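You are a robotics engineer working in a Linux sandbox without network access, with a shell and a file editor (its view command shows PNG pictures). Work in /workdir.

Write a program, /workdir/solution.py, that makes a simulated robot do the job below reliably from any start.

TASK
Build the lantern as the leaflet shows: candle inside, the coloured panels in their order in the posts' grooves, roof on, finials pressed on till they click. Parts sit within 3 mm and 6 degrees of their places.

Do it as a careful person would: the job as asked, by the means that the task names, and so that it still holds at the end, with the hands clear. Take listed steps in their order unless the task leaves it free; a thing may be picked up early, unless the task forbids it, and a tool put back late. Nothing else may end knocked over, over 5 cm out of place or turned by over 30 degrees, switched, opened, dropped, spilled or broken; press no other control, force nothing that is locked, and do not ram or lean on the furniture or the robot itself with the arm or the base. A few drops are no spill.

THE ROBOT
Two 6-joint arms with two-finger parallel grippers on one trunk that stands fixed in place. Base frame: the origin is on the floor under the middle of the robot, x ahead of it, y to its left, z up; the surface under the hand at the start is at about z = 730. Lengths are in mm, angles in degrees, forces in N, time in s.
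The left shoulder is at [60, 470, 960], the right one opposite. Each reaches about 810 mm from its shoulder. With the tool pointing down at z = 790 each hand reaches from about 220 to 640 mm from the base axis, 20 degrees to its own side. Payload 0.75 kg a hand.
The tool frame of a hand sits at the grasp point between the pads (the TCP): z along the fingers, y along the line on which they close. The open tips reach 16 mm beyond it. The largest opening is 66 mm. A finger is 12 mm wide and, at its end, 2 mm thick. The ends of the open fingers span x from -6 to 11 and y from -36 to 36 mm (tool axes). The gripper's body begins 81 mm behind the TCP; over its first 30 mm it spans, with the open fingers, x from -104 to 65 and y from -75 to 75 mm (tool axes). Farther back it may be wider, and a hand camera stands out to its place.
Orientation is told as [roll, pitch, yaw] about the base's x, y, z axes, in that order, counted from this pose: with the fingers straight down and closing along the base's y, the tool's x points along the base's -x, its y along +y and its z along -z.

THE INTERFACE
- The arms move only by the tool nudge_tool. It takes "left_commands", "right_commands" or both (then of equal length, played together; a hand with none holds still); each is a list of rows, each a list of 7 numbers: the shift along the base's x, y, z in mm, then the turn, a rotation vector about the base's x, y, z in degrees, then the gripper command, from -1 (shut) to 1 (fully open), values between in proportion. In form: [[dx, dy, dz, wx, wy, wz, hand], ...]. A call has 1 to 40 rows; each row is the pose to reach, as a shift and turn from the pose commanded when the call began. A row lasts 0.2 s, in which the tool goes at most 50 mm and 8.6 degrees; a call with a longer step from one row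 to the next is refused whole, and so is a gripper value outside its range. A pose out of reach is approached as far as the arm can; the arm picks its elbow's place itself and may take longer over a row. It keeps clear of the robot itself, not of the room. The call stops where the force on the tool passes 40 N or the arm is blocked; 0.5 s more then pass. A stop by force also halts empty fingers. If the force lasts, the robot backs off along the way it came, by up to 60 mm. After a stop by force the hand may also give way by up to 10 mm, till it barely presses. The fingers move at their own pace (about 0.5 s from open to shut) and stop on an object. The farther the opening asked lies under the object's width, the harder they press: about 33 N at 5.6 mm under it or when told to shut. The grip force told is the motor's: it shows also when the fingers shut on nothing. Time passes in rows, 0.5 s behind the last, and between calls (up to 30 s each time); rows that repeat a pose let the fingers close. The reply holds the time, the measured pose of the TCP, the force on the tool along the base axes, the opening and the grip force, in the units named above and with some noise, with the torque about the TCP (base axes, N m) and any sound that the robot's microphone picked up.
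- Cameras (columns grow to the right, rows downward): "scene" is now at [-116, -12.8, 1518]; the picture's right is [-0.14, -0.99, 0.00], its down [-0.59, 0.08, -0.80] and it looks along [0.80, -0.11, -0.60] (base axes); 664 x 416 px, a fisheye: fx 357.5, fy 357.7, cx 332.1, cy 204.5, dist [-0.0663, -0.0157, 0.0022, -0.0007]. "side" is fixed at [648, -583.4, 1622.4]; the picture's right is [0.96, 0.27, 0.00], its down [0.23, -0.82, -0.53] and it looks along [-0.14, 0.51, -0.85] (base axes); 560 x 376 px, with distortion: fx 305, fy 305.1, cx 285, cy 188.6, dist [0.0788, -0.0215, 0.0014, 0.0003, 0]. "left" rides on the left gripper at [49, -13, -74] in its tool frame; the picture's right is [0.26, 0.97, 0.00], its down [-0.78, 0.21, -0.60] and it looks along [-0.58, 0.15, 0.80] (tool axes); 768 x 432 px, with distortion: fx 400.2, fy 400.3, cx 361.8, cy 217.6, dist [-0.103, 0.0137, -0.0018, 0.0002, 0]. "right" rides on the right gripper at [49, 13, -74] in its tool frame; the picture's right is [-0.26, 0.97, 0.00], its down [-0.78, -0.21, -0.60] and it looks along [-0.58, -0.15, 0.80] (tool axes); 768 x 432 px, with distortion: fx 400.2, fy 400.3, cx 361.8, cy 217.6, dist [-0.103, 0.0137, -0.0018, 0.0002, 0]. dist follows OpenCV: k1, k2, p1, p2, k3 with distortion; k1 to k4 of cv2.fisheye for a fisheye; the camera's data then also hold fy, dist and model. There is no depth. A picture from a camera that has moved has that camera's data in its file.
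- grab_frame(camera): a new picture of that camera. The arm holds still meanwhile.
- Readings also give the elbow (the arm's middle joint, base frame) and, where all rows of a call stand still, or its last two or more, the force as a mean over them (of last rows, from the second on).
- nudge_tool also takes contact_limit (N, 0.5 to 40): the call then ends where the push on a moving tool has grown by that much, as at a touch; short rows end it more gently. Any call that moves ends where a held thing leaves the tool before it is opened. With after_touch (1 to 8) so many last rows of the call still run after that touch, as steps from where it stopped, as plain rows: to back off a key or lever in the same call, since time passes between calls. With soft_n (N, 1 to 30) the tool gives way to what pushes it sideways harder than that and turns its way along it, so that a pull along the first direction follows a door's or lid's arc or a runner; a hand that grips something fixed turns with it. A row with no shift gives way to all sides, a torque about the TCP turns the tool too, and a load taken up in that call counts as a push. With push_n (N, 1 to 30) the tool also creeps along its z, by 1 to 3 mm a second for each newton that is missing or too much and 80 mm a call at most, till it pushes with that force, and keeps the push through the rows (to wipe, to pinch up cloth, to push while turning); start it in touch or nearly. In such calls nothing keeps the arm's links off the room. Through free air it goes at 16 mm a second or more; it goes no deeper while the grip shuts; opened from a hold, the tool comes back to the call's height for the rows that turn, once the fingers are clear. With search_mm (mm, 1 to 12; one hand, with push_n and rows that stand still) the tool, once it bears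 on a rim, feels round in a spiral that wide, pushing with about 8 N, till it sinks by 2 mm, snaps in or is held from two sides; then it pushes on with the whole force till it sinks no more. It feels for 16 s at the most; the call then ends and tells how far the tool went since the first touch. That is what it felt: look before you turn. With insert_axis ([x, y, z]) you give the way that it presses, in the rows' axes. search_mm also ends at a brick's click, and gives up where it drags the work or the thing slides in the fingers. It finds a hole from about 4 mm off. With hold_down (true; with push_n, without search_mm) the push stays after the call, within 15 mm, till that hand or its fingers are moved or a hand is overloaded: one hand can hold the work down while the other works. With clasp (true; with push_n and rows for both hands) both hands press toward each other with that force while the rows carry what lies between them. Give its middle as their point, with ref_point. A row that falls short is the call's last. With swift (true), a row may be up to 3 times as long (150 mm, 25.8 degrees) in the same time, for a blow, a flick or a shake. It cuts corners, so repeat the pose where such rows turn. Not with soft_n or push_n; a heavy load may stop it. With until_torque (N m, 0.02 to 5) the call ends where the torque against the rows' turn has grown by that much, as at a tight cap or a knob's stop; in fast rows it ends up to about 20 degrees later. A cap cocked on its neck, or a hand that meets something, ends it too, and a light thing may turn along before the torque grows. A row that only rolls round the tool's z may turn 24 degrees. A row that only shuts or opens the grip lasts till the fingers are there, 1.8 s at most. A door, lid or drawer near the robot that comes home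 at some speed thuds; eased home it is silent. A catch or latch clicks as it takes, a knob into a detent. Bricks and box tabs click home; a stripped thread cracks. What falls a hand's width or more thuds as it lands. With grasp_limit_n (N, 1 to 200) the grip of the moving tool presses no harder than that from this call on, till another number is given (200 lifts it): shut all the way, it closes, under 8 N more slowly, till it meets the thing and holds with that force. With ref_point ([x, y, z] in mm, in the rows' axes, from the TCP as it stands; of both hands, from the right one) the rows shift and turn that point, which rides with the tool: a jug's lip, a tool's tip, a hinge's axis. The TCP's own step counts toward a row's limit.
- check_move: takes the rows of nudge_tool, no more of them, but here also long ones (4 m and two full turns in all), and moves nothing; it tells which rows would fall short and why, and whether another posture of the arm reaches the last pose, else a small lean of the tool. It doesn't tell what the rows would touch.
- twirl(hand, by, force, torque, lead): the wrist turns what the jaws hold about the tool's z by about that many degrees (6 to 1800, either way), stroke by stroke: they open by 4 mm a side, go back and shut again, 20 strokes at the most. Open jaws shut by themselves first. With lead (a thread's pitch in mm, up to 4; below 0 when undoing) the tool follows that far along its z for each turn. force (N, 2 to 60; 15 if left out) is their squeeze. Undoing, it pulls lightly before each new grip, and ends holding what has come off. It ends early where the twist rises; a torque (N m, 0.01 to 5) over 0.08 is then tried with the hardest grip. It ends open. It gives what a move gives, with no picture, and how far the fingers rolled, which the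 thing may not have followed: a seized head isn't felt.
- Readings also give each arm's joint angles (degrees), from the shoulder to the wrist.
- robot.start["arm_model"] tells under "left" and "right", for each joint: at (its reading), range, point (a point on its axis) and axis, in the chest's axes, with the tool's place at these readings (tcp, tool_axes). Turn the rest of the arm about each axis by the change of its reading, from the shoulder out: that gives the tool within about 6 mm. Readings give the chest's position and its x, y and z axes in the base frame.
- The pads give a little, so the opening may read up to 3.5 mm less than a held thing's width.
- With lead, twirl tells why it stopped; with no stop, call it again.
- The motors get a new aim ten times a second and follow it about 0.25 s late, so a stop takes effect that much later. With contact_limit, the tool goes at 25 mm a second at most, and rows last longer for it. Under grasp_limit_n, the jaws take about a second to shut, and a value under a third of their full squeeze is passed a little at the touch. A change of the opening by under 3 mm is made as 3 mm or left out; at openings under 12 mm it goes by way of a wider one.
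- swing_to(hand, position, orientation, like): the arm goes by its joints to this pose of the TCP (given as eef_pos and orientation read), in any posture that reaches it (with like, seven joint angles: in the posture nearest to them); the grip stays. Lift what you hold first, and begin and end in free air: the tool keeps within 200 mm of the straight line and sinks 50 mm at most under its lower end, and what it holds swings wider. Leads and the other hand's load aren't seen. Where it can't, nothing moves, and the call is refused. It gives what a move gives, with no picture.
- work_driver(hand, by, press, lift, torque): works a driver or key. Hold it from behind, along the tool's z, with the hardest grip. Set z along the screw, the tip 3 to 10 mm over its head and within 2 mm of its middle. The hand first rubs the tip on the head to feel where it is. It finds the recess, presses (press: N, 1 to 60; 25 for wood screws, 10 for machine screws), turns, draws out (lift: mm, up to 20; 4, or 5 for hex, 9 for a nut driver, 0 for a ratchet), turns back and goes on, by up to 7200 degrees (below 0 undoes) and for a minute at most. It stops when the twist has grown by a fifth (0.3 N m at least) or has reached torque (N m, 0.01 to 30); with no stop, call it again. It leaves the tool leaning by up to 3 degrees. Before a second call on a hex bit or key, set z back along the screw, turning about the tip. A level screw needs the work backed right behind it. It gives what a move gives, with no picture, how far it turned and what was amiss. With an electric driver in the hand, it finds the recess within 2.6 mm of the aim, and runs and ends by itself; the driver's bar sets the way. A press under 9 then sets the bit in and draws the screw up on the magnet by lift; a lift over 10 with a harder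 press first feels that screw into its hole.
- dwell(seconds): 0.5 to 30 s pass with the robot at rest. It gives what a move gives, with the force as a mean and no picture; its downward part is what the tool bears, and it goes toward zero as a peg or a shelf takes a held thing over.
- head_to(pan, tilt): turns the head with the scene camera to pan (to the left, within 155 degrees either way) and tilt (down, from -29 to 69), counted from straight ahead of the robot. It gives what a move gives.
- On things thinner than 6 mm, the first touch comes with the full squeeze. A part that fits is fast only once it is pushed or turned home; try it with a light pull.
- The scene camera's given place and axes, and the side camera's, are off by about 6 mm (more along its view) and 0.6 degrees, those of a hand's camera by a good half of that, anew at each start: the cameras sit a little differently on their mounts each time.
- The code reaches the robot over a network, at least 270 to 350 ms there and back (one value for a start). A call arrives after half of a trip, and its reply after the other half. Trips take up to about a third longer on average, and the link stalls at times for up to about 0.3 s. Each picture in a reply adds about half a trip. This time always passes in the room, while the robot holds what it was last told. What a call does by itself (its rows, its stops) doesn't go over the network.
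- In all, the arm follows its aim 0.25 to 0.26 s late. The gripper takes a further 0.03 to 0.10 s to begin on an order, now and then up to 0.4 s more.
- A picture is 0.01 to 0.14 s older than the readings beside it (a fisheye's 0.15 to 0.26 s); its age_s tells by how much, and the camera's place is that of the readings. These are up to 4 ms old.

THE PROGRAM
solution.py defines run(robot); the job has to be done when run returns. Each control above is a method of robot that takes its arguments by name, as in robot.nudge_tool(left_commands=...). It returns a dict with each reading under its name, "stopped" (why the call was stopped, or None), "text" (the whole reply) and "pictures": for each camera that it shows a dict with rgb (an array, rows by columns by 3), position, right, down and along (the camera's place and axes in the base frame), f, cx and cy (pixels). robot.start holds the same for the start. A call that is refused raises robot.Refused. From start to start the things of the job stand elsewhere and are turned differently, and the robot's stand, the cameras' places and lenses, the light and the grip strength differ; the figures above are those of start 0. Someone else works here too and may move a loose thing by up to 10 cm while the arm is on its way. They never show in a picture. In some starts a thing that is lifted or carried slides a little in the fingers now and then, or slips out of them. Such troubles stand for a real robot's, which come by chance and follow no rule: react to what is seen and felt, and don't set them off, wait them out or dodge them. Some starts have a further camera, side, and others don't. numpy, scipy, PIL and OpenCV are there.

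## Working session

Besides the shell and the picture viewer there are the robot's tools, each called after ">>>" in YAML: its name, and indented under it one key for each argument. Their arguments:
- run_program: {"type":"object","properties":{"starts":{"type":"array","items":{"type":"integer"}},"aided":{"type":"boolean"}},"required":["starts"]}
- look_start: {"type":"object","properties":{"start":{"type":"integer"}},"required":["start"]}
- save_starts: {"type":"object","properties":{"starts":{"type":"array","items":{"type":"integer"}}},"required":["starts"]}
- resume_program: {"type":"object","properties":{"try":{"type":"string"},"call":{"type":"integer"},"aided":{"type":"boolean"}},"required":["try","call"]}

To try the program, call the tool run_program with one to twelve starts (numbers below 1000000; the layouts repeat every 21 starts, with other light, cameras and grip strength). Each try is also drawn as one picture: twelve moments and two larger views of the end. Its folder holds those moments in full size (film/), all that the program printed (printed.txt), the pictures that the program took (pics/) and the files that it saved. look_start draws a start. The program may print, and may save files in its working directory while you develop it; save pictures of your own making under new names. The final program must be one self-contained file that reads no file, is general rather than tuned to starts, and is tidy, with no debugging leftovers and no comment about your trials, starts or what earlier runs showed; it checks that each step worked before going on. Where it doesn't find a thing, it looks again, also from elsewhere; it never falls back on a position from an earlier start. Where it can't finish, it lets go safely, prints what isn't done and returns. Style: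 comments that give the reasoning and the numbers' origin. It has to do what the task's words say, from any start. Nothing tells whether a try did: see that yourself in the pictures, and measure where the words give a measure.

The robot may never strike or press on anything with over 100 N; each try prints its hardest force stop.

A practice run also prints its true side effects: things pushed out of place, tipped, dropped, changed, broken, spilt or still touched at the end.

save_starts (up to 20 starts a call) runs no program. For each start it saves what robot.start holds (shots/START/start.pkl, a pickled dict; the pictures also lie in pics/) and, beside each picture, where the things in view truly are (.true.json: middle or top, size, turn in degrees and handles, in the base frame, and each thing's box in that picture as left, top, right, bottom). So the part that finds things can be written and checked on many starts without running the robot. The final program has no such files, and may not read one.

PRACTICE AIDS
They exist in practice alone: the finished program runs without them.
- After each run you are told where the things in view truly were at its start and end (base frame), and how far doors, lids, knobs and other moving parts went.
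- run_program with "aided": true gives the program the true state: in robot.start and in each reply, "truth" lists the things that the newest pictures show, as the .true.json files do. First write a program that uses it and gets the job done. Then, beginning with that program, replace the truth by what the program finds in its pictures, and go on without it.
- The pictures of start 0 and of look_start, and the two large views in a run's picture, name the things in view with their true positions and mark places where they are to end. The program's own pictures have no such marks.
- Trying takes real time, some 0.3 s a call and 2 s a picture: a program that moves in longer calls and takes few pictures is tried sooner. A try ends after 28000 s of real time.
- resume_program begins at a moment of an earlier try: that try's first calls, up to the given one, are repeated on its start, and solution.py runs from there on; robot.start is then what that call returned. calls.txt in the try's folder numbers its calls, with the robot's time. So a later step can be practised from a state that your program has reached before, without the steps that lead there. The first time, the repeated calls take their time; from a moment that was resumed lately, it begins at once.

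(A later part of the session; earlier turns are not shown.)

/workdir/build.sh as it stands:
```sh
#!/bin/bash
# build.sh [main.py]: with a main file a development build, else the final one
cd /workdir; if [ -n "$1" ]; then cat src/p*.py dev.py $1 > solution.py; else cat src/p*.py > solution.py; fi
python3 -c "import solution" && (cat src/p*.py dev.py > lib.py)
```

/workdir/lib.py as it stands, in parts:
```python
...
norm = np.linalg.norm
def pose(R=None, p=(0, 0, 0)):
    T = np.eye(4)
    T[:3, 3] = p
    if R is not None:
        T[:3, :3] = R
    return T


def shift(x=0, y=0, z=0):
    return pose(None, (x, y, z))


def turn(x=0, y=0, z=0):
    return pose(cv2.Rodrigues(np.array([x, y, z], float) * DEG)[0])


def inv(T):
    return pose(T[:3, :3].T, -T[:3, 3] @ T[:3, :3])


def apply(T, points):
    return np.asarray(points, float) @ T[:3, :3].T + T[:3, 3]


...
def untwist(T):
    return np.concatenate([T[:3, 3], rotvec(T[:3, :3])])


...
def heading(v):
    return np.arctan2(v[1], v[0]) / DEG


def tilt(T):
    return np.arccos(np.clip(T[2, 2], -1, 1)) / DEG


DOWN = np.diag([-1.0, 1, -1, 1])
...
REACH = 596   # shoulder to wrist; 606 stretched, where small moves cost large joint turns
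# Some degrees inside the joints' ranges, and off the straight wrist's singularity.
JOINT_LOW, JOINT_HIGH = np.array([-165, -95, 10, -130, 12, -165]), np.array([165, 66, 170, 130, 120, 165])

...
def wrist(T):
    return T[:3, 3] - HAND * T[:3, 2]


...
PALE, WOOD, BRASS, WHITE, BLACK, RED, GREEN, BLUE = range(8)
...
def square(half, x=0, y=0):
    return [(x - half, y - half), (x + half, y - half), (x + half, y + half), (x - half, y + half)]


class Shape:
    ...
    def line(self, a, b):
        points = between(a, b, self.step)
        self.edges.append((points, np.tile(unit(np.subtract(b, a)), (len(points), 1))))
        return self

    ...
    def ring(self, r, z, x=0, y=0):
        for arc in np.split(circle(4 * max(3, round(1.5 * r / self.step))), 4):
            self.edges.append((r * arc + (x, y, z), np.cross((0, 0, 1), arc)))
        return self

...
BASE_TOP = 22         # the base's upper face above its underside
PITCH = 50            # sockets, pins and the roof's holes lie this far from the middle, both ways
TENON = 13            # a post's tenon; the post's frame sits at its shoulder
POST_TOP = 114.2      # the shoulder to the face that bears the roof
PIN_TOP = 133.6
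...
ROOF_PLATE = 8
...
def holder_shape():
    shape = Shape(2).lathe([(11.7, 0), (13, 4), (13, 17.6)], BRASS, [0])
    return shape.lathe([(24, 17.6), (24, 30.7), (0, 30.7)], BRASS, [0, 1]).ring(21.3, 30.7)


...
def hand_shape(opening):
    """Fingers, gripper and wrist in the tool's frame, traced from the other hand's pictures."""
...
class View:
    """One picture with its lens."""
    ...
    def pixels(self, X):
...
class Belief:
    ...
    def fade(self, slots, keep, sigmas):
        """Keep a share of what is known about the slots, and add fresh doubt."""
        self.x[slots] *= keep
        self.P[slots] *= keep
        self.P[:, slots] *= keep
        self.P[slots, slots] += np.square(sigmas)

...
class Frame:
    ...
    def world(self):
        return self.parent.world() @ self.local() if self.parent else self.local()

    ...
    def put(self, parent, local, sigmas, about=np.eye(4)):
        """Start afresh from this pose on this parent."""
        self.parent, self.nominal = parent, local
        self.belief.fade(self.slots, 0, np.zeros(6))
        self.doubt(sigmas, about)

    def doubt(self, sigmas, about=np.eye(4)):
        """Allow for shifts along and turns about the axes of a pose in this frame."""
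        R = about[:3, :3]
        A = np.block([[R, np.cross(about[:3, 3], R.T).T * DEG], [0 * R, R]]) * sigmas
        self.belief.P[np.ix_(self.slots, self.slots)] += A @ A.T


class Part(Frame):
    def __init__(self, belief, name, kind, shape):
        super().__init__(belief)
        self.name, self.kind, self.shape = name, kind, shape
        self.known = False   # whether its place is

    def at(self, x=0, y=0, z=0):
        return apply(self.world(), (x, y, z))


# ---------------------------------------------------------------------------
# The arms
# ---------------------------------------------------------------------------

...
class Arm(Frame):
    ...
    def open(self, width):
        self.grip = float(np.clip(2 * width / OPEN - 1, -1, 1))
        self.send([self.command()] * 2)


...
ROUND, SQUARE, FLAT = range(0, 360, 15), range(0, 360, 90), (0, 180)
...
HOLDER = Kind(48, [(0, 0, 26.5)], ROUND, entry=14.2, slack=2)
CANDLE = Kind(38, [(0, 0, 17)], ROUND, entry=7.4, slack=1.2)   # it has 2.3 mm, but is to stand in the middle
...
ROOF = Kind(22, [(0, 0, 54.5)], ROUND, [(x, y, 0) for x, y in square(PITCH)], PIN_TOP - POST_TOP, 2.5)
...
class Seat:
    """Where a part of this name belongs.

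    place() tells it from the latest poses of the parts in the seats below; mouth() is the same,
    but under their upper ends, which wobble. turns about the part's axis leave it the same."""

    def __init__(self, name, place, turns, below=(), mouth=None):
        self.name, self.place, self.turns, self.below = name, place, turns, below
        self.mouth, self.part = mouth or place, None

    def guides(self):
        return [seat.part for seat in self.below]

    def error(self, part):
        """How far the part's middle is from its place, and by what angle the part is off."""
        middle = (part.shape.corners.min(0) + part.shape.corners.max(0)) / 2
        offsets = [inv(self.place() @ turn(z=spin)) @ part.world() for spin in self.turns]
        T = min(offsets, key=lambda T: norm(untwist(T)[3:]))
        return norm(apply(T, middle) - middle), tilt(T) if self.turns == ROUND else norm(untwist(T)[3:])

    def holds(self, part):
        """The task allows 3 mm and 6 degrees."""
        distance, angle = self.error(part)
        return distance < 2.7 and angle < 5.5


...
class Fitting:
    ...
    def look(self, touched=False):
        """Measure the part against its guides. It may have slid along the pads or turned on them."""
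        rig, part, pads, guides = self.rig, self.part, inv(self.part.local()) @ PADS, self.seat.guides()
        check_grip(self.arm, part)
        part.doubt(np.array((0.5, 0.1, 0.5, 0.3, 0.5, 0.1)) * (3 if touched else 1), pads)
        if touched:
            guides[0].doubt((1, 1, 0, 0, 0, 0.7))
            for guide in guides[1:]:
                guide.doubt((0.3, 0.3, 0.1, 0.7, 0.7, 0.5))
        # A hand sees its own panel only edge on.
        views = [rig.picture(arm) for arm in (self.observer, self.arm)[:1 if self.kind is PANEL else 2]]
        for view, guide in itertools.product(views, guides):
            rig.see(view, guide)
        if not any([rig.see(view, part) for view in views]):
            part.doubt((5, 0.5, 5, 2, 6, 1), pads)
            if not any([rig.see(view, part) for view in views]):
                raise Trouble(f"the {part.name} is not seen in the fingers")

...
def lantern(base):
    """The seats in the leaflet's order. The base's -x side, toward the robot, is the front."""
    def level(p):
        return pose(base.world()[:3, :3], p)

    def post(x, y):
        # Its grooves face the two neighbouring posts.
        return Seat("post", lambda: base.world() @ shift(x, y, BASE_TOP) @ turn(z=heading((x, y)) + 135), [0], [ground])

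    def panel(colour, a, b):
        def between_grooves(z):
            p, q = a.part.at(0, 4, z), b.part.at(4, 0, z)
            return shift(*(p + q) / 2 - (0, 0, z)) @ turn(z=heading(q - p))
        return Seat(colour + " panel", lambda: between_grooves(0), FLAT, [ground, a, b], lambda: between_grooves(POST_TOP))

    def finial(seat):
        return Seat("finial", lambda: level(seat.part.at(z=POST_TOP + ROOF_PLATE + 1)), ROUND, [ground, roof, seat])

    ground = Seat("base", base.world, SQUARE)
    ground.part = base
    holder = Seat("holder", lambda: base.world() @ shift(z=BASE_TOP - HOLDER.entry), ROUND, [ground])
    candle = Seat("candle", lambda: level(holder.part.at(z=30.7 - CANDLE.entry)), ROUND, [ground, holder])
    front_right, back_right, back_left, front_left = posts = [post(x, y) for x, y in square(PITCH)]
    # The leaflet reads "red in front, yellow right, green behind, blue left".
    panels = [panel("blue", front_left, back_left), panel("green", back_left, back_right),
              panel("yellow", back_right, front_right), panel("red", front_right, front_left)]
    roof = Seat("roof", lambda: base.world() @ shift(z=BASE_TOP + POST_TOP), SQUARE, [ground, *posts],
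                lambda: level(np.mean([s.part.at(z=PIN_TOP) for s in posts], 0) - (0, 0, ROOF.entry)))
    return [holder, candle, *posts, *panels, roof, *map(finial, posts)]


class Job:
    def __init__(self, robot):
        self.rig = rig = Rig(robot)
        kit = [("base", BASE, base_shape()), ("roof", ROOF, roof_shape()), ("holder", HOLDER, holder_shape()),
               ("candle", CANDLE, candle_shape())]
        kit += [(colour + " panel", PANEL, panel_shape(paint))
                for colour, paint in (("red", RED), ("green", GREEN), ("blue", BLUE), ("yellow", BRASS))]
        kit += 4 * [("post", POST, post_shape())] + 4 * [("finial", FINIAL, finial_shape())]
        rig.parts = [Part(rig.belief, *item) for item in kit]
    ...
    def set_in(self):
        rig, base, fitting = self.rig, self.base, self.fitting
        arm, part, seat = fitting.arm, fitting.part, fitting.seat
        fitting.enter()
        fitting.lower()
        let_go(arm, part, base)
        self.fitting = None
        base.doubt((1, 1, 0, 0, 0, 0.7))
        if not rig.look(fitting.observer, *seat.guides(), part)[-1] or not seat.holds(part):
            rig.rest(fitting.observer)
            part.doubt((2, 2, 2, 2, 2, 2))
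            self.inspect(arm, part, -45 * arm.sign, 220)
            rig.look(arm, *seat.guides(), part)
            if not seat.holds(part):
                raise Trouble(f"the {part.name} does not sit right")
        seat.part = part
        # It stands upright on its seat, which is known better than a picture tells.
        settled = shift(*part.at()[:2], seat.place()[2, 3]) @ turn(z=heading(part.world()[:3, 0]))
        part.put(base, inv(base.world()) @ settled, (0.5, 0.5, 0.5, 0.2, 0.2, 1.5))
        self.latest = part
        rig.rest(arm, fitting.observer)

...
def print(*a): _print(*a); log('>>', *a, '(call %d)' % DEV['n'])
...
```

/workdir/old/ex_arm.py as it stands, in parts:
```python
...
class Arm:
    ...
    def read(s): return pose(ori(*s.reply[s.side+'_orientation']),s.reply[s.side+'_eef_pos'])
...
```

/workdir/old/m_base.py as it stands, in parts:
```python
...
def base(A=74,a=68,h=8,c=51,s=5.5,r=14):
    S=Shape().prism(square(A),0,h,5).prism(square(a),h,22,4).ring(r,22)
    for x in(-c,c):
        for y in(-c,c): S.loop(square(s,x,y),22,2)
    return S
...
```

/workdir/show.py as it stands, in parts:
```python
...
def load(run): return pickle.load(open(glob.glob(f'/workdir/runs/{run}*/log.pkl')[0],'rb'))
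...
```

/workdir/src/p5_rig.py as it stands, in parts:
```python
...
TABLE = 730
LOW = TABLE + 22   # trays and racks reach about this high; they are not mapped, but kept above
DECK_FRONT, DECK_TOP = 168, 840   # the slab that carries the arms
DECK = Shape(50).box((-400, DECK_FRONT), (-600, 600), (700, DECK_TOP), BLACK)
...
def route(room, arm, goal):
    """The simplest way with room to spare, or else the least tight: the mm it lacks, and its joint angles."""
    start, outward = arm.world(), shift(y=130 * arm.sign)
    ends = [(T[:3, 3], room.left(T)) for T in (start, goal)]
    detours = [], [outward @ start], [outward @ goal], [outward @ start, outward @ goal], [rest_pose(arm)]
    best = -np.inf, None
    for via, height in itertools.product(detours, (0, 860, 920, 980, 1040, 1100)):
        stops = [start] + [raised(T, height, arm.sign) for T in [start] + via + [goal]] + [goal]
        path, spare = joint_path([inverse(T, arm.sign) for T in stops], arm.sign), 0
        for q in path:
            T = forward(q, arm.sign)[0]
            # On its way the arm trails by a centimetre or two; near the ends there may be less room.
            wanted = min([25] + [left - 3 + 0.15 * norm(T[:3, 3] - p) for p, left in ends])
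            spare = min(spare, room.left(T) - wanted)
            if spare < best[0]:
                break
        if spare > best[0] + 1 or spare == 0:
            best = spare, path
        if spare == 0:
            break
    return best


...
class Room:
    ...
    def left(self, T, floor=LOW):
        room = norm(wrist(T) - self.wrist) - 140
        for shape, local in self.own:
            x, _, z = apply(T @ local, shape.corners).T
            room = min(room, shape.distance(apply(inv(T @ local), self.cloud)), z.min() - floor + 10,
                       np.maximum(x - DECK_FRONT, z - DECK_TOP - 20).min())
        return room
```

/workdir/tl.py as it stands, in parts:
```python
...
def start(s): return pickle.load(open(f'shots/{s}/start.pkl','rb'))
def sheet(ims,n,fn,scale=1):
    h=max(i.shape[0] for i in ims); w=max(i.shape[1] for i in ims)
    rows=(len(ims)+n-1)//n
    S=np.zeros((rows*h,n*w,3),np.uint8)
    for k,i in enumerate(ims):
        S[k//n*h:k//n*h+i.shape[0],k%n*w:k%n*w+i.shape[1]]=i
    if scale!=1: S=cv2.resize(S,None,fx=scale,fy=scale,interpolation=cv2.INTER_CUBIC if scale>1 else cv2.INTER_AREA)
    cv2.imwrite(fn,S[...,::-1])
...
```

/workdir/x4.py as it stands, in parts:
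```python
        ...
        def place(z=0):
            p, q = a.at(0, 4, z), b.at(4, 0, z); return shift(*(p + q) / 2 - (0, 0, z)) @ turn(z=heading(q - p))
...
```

View /workdir/v/a.png

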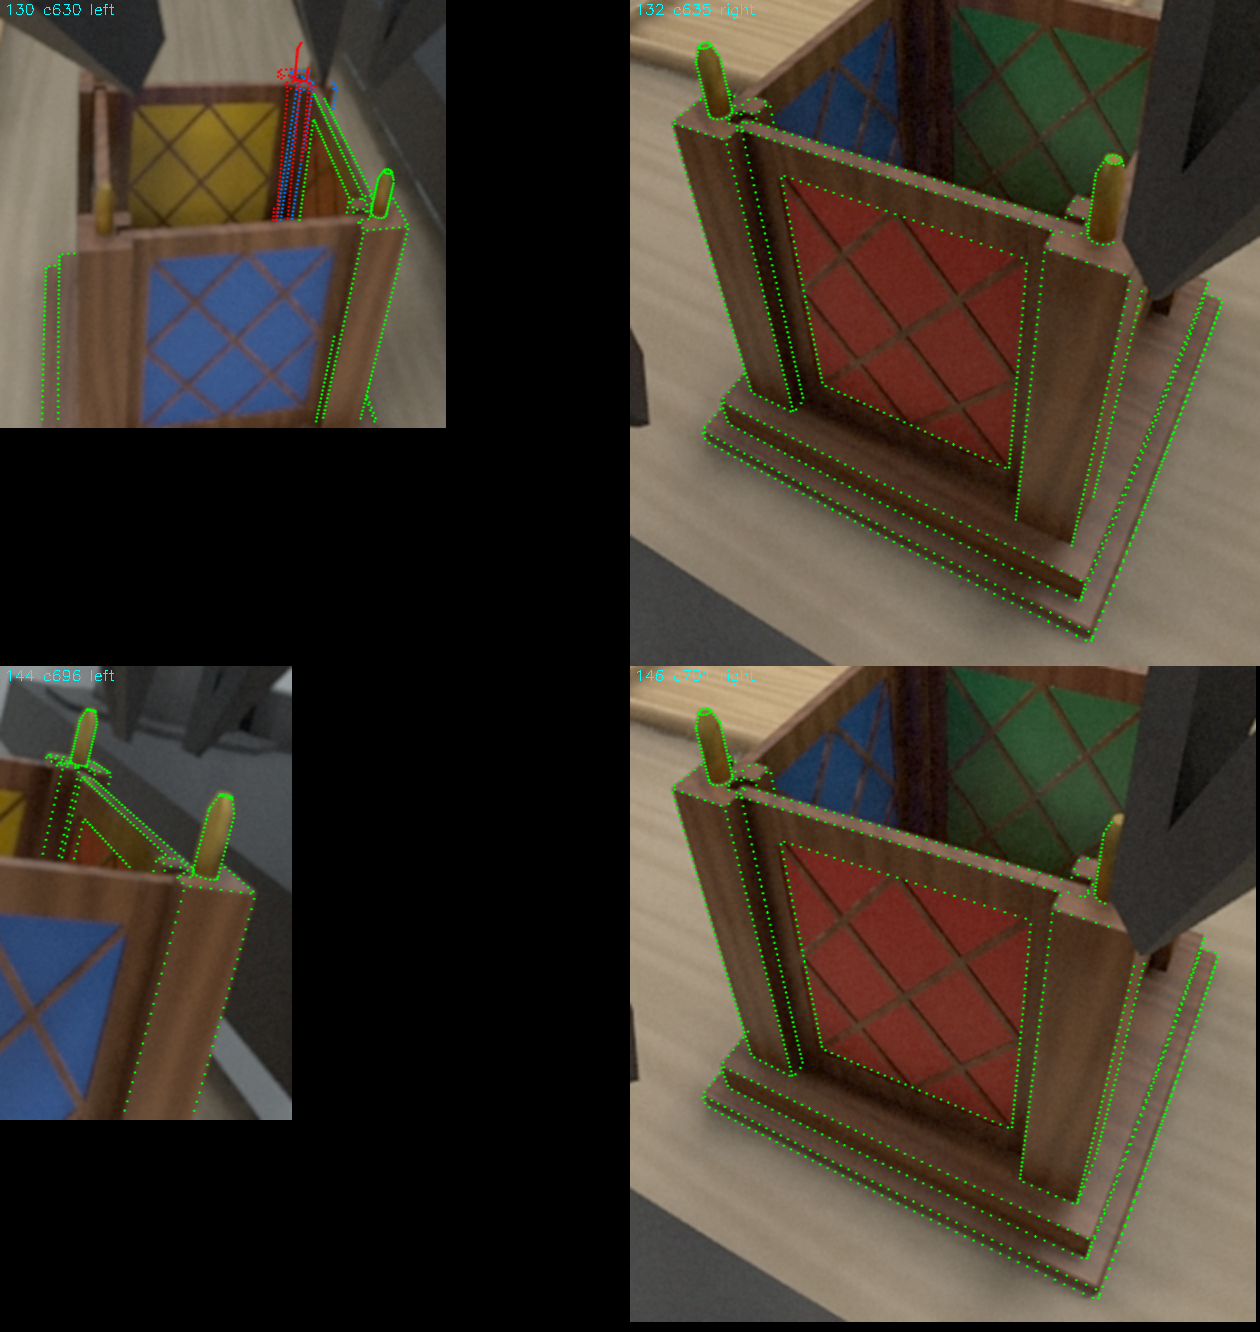

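```bash
cd /workdir && python3 - <<'E'
import re
def sub(fn,a,b,n=1):
    s=open(fn).read(); assert s.count(a)>=1,(fn,a); open(fn,'w').write(s.replace(a,b) if n==0 else s.replace(a,b,n))
sub('src/p1_geometry.py','''# Some degrees inside the joints' ranges, and off the straight wrist's singularity.
JOINT_LOW, JOINT_HIGH = np.array([-165, -95, 10, -130, 12, -165]), np.array([165, 66, 170, 130, 120, 165])''',
'''# Some degrees inside the joints' ranges, and off the straight wrist's singularity. The upper arm
# leans back by 26 degrees at most: nothing is known of the room behind and beside the shoulders.
JOINT_LOW, JOINT_HIGH = np.array([-165, -26, 10, -130, 12, -165]), np.array([165, 66, 170, 130, 120, 165])''')
sub('src/p5_rig.py','''            spare = min(spare, room.left(T) - wanted)
''','''            spare = min(spare, room.left(T) - wanted, 10 * (q[1] - min(JOINT_LOW[1], arm.q[1]) + 3))
''')
sub('src/p5_rig.py','''        room = norm(wrist(T) - self.wrist) - 140
''','''        room = min(norm(wrist(T) - self.wrist) - 140, SIDE - abs(wrist(T)[1]))
''')
sub('src/p5_rig.py','''            x, _, z = apply(T @ local, shape.corners).T
            room = min(room, shape.distance(apply(inv(T @ local), self.cloud)), z.min() - floor + 10,
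                       np.maximum(x - DECK_FRONT, z - DECK_TOP - 20).min())
''','''            x, y, z = apply(T @ local, shape.corners).T
            room = min(room, shape.distance(apply(inv(T @ local), self.cloud)), z.min() - floor + 10,
                       np.maximum(x - DECK_FRONT, z - DECK_TOP - 20).min(), FAR - x.max(), SIDE - np.abs(y).max())
''')
sub('src/p5_rig.py','''DECK_FRONT, DECK_TOP''','''FAR, SIDE = 660, 620   # the work lies within these; beyond them stand the leaflet, other things and walls
DECK_FRONT, DECK_TOP''')
sub('src/p4_belief.py','''    def at(self, x=0, y=0, z=0):
        return apply(self.world(), (x, y, z))
''','''    def at(self, x=0, y=0, z=0):
        return apply(self.world(), (x, y, z))

    def jostle(self):
        """A touch may have moved it in its seat, though never far from there."""
        self.belief.fade(self.slots, 0.85, np.sqrt(1 - 0.85 ** 2) * SEATED)
''')
sub('src/p4_belief.py','''class Part(Frame):''','''SEATED = np.array([0.6, 0.6, 0.3, 1.3, 1.3, 2])   # the play of a part in its seat, as standard deviations


class Part(Frame):''')
sub('src/p6_skills.py','''    place() tells it from the latest poses of the parts in the seats below; mouth() is the same,
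    but under their upper ends, which wobble. turns about the part's axis leave it the same."""

    def __init__(self, name, place, turns, below=(), mouth=None):
        self.name, self.place, self.turns, self.below = name, place, turns, below
        self.mouth, self.part = mouth or place, None

    def guides(self):
        return [seat.part for seat in self.below]

    def error(self, part):
        """How far the part's middle is from its place, and by what angle the part is off."""
        middle = (part.shape.corners.min(0) + part.shape.corners.max(0)) / 2
        offsets = [inv(self.place() @ turn(z=spin)) @ part.world() for spin in self.turns]
        T = min(offsets, key=lambda T: norm(untwist(T)[3:]))
        return norm(apply(T, middle) - middle), tilt(T) if self.turns == ROUND else norm(untwist(T)[3:])

    def holds(self, part):
        """The task allows 3 mm and 6 degrees."""
        distance, angle = self.error(part)
        return distance < 2.7 and angle < 5.5
''','''    ideal is its pose on the base; turns about its own axis leave it the same. The parts in the seats
    below guide it. They have play: place() follows their feet, mouth() their upper ends."""

    def __init__(self, name, base, ideal, turns, below=(), place=None, mouth=None):
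        self.name, self.base, self.ideal, self.turns, self.below = name, base, ideal, turns, below
        self.place = place or (lambda: base.world() @ ideal)
        self.mouth, self.part = mouth or self.place, None

    def guides(self):
        return [self.base] + [seat.part for seat in self.below]

    def spin(self, part):
        T = inv(self.place()) @ part.world()
        return min(self.turns, key=lambda spin: norm(untwist(turn(z=-spin) @ T)[3:]))

    def error(self, part):
        """How far the part's middle is beside and above its place, and by what angle the part is off."""
        middle = (part.shape.corners.min(0) + part.shape.corners.max(0)) / 2
        T = inv(self.place() @ turn(z=self.spin(part))) @ part.world()
        off = apply(T, middle) - middle
        return norm(off[:2]), off[2], tilt(T) if self.turns == ROUND else norm(untwist(T)[3:])

    def holds(self, part):
        """The task allows 3 mm and 6 degrees. Only the candle's seat has so much play: another part
        that is all the way down, and not wholly beside its guides, is held closer than a picture tells."""
        aside, above, angle = self.error(part)
        return aside < (2.6 if part.kind is CANDLE else 4.5) and abs(above) < 2.7 and angle < 5.5

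    def fill(self, part):
        part.put(self.base, self.ideal @ turn(z=self.spin(part)), SEATED)
        self.part = part
''')
sub('src/p6_skills.py','''                guide.doubt((0.3, 0.3, 0.1, 0.7, 0.7, 0.5))
''','''                guide.jostle()
''')
s=open('src/p8_job.py').read()
a=s.index('    def level(p):'); b=s.index('class Job')
s=s[:a]+'''    def level(p):
        return pose(base.world()[:3, :3], p)

    def post(x, y):
        # Its grooves face the two neighbouring posts.
        return Seat("post", base, shift(x, y, BASE_TOP) @ turn(z=heading((x, y)) + 135), [0])

    def panel(colour, a, b):
        def between_grooves(A, B, z=0):
            p, q = apply(A, (0, 4, z)), apply(B, (4, 0, z))
            return shift(*(p + q) / 2 - (0, 0, z)) @ turn(z=heading(q - p))
        return Seat(colour + " panel", base, between_grooves(a.ideal, b.ideal), FLAT, [a, b],
                    lambda: between_grooves(a.part.world(), b.part.world()),
                    lambda: between_grooves(a.part.world(), b.part.world(), POST_TOP))

    def finial(seat):
        up = POST_TOP + ROOF_PLATE + 1
        return Seat("finial", base, seat.ideal @ shift(z=up), ROUND, [roof, seat], lambda: level(seat.part.at(z=up)))

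    holder = Seat("holder", base, shift(z=BASE_TOP - HOLDER.entry), ROUND)
    up = HOLDER_TOP - CANDLE.entry
    candle = Seat("candle", base, holder.ideal @ shift(z=up), ROUND, [holder], lambda: level(holder.part.at(z=up)))
    front_right, back_right, back_left, front_left = posts = [post(x, y) for x, y in square(PITCH)]
    # The leaflet reads "red in front, yellow right, green behind, blue left".
    panels = [panel("blue", front_left, back_left), panel("green", back_left, back_right),
              panel("yellow", back_right, front_right), panel("red", front_right, front_left)]
    roof = Seat("roof", base, shift(z=BASE_TOP + POST_TOP), SQUARE, posts,
                mouth=lambda: level(np.mean([s.part.at(z=PIN_TOP) for s in posts], 0) - (0, 0, ROOF.entry)))
    return [holder, candle, *posts, *panels, roof, *map(finial, posts)]


'''+s[b:]
a=s.index('        seat.part = part\n        # It stands'); b=s.index('        self.latest = part')
s=s[:a]+'        seat.fill(part)\n'+s[b:]
open('src/p8_job.py','w').write(s)
sub('src/p2_shapes.py','''TENON = 13 ''','''HOLDER_TOP = 30.7
TENON = 13 ''')
sub('src/p2_shapes.py','''[(24, 17.6), (24, 30.7), (0, 30.7)], BRASS, [0, 1]).ring(21.3, 30.7)''','''[(24, 17.6), (24, HOLDER_TOP), (0, HOLDER_TOP)], BRASS, [0, 1]).ring(21.3, HOLDER_TOP)''')
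E
./build.sh x5.py; cat > q.py <<'E'
from lib import *
from show import load
from builtins import print
# how far out did hands go in run 026?
for run in '026_start1 026_start4 026_start5 026_start6 026_start7 026_start8'.split():
    L=load(run); X=[];
    for side in 'left','right':
        for c in L['calls']:
            r=c['r']
            if side+'_eef_pos' in r:
                T=pose(Rotation.from_euler('xyz',r[side+'_orientation'],degrees=True).as_matrix(),r[side+'_eef_pos'])@DOWN
                P=apply(T,hand_shape(round(r[side+'_opening'])).corners); X.append((P[:,0].max(),P[:,1].min(),P[:,1].max(),wrist(T)[1]))
    X=np.array(X); print(run,X[:,0].max(),X[:,1].min(),X[:,2].max(),X[:,3].min(),X[:,3].max())
E
python3 q.py
```

```text
026_start1 679.2930977278968 -551.938011466724 431.9373084447973 -470.2713530273707 353.6220288337201
026_start4 685.3976335250619 -509.6916073814599 433.1623029813687 -460.90996232241866 372.906137613023
026_start5 688.3472181964305 -512.4881404791015 429.12181219876703 -459.53001735563817 352.2327231249619
026_start6 683.4813454471374 -508.2960847471973 484.88493243431884 -453.43664129465617 423.6906764785764
026_start7 681.2620230057289 -510.83670687631377 442.6413778327515 -462.6610425754945 366.366303789547
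026_start8 689.1228793624726 -509.83323675145095 431.60178350050455 -433.50651716995714 351.286788182713
```

```bash
cd /workdir && cat > q.py <<'E'
from lib import *
from builtins import print
import tl
ims=[]
for s in range(21):
    st=tl.start(s); P=st['pictures']; p=P.get('side') if 'side' in P else P['scene']
    v=View(p); xs=np.arange(900,150,-3.); ys=np.arange(560,-700,-3.)
    X=np.stack(np.broadcast_arrays(xs[:,None],ys[None],730.),-1)
    uv=v.pixels(apply(inv(v.told),X)).astype(np.float32)
    im=cv2.remap(p['rgb'],uv,None,cv2.INTER_LINEAR)
    for x in 600,650,700: cv2.line(im,(0,int((900-x)/3)),(420,int((900-x)/3)),(0,255,0),1)
    cv2.putText(im,str(s),(2,14),0,.5,(255,255,0)); ims.append(im[20:150])
tl.sheet(ims,3,'v/a.png')
E
python3 q.py
```

```text
(no output)
```

View /workdir/v/a.png

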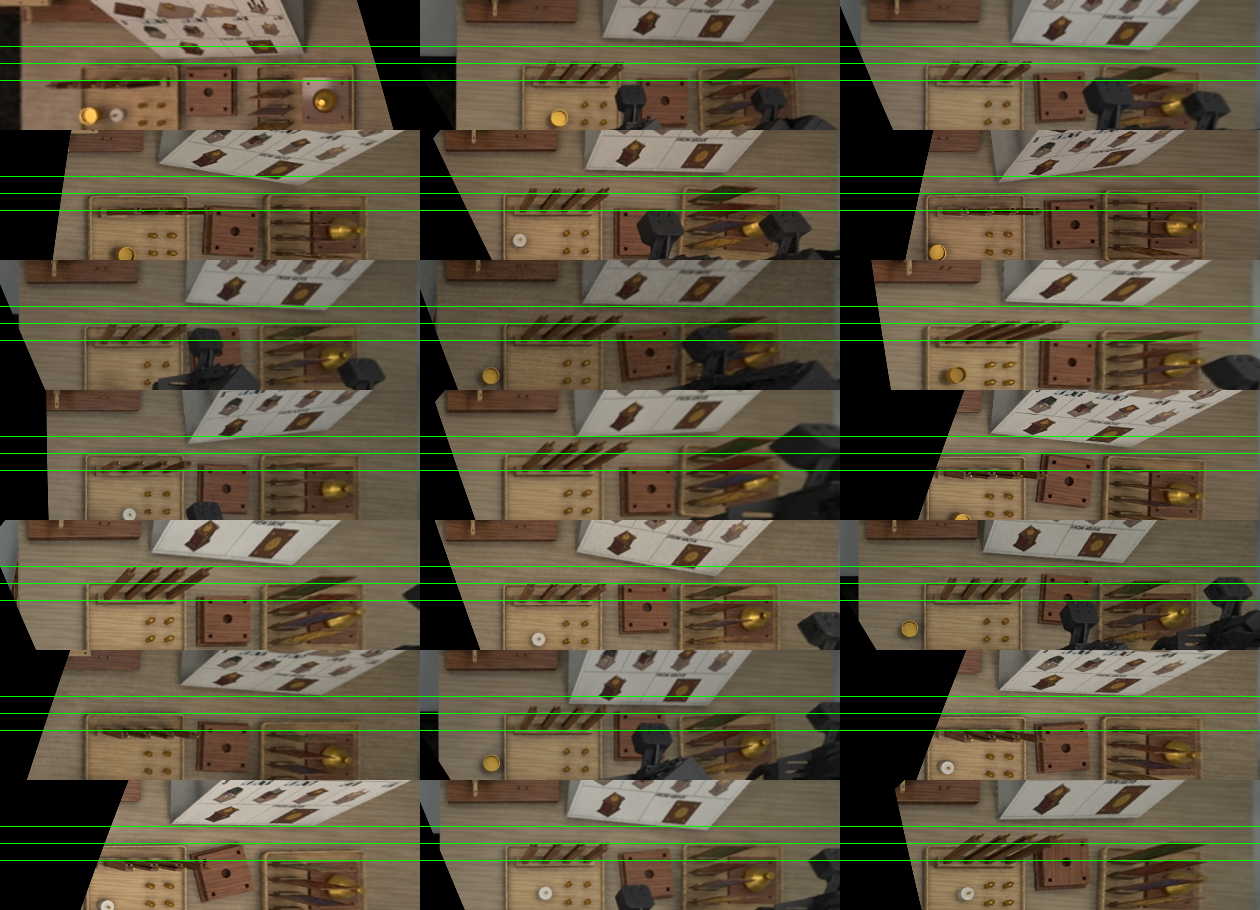

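```bash
cd /workdir && python3 - <<'E'
def sub(fn,a,b,n=1):
    s=open(fn).read(); assert s.count(a)>=1,(fn,a); open(fn,'w').write(s.replace(a,b,n))
sub('src/p5_rig.py','FAR - x.max(), SIDE - np.abs(y).max())','(FAR + (z - TABLE) / 2 - x).min(),\n                       SIDE - np.abs(y).max())')
sub('src/p5_rig.py','# the work lies within these; beyond them stand the leaflet, other things and walls','# the work lies within these; beyond stand walls and the leaflet, which leans back')
E
./build.sh x5.py
```

```text
(no output)
```

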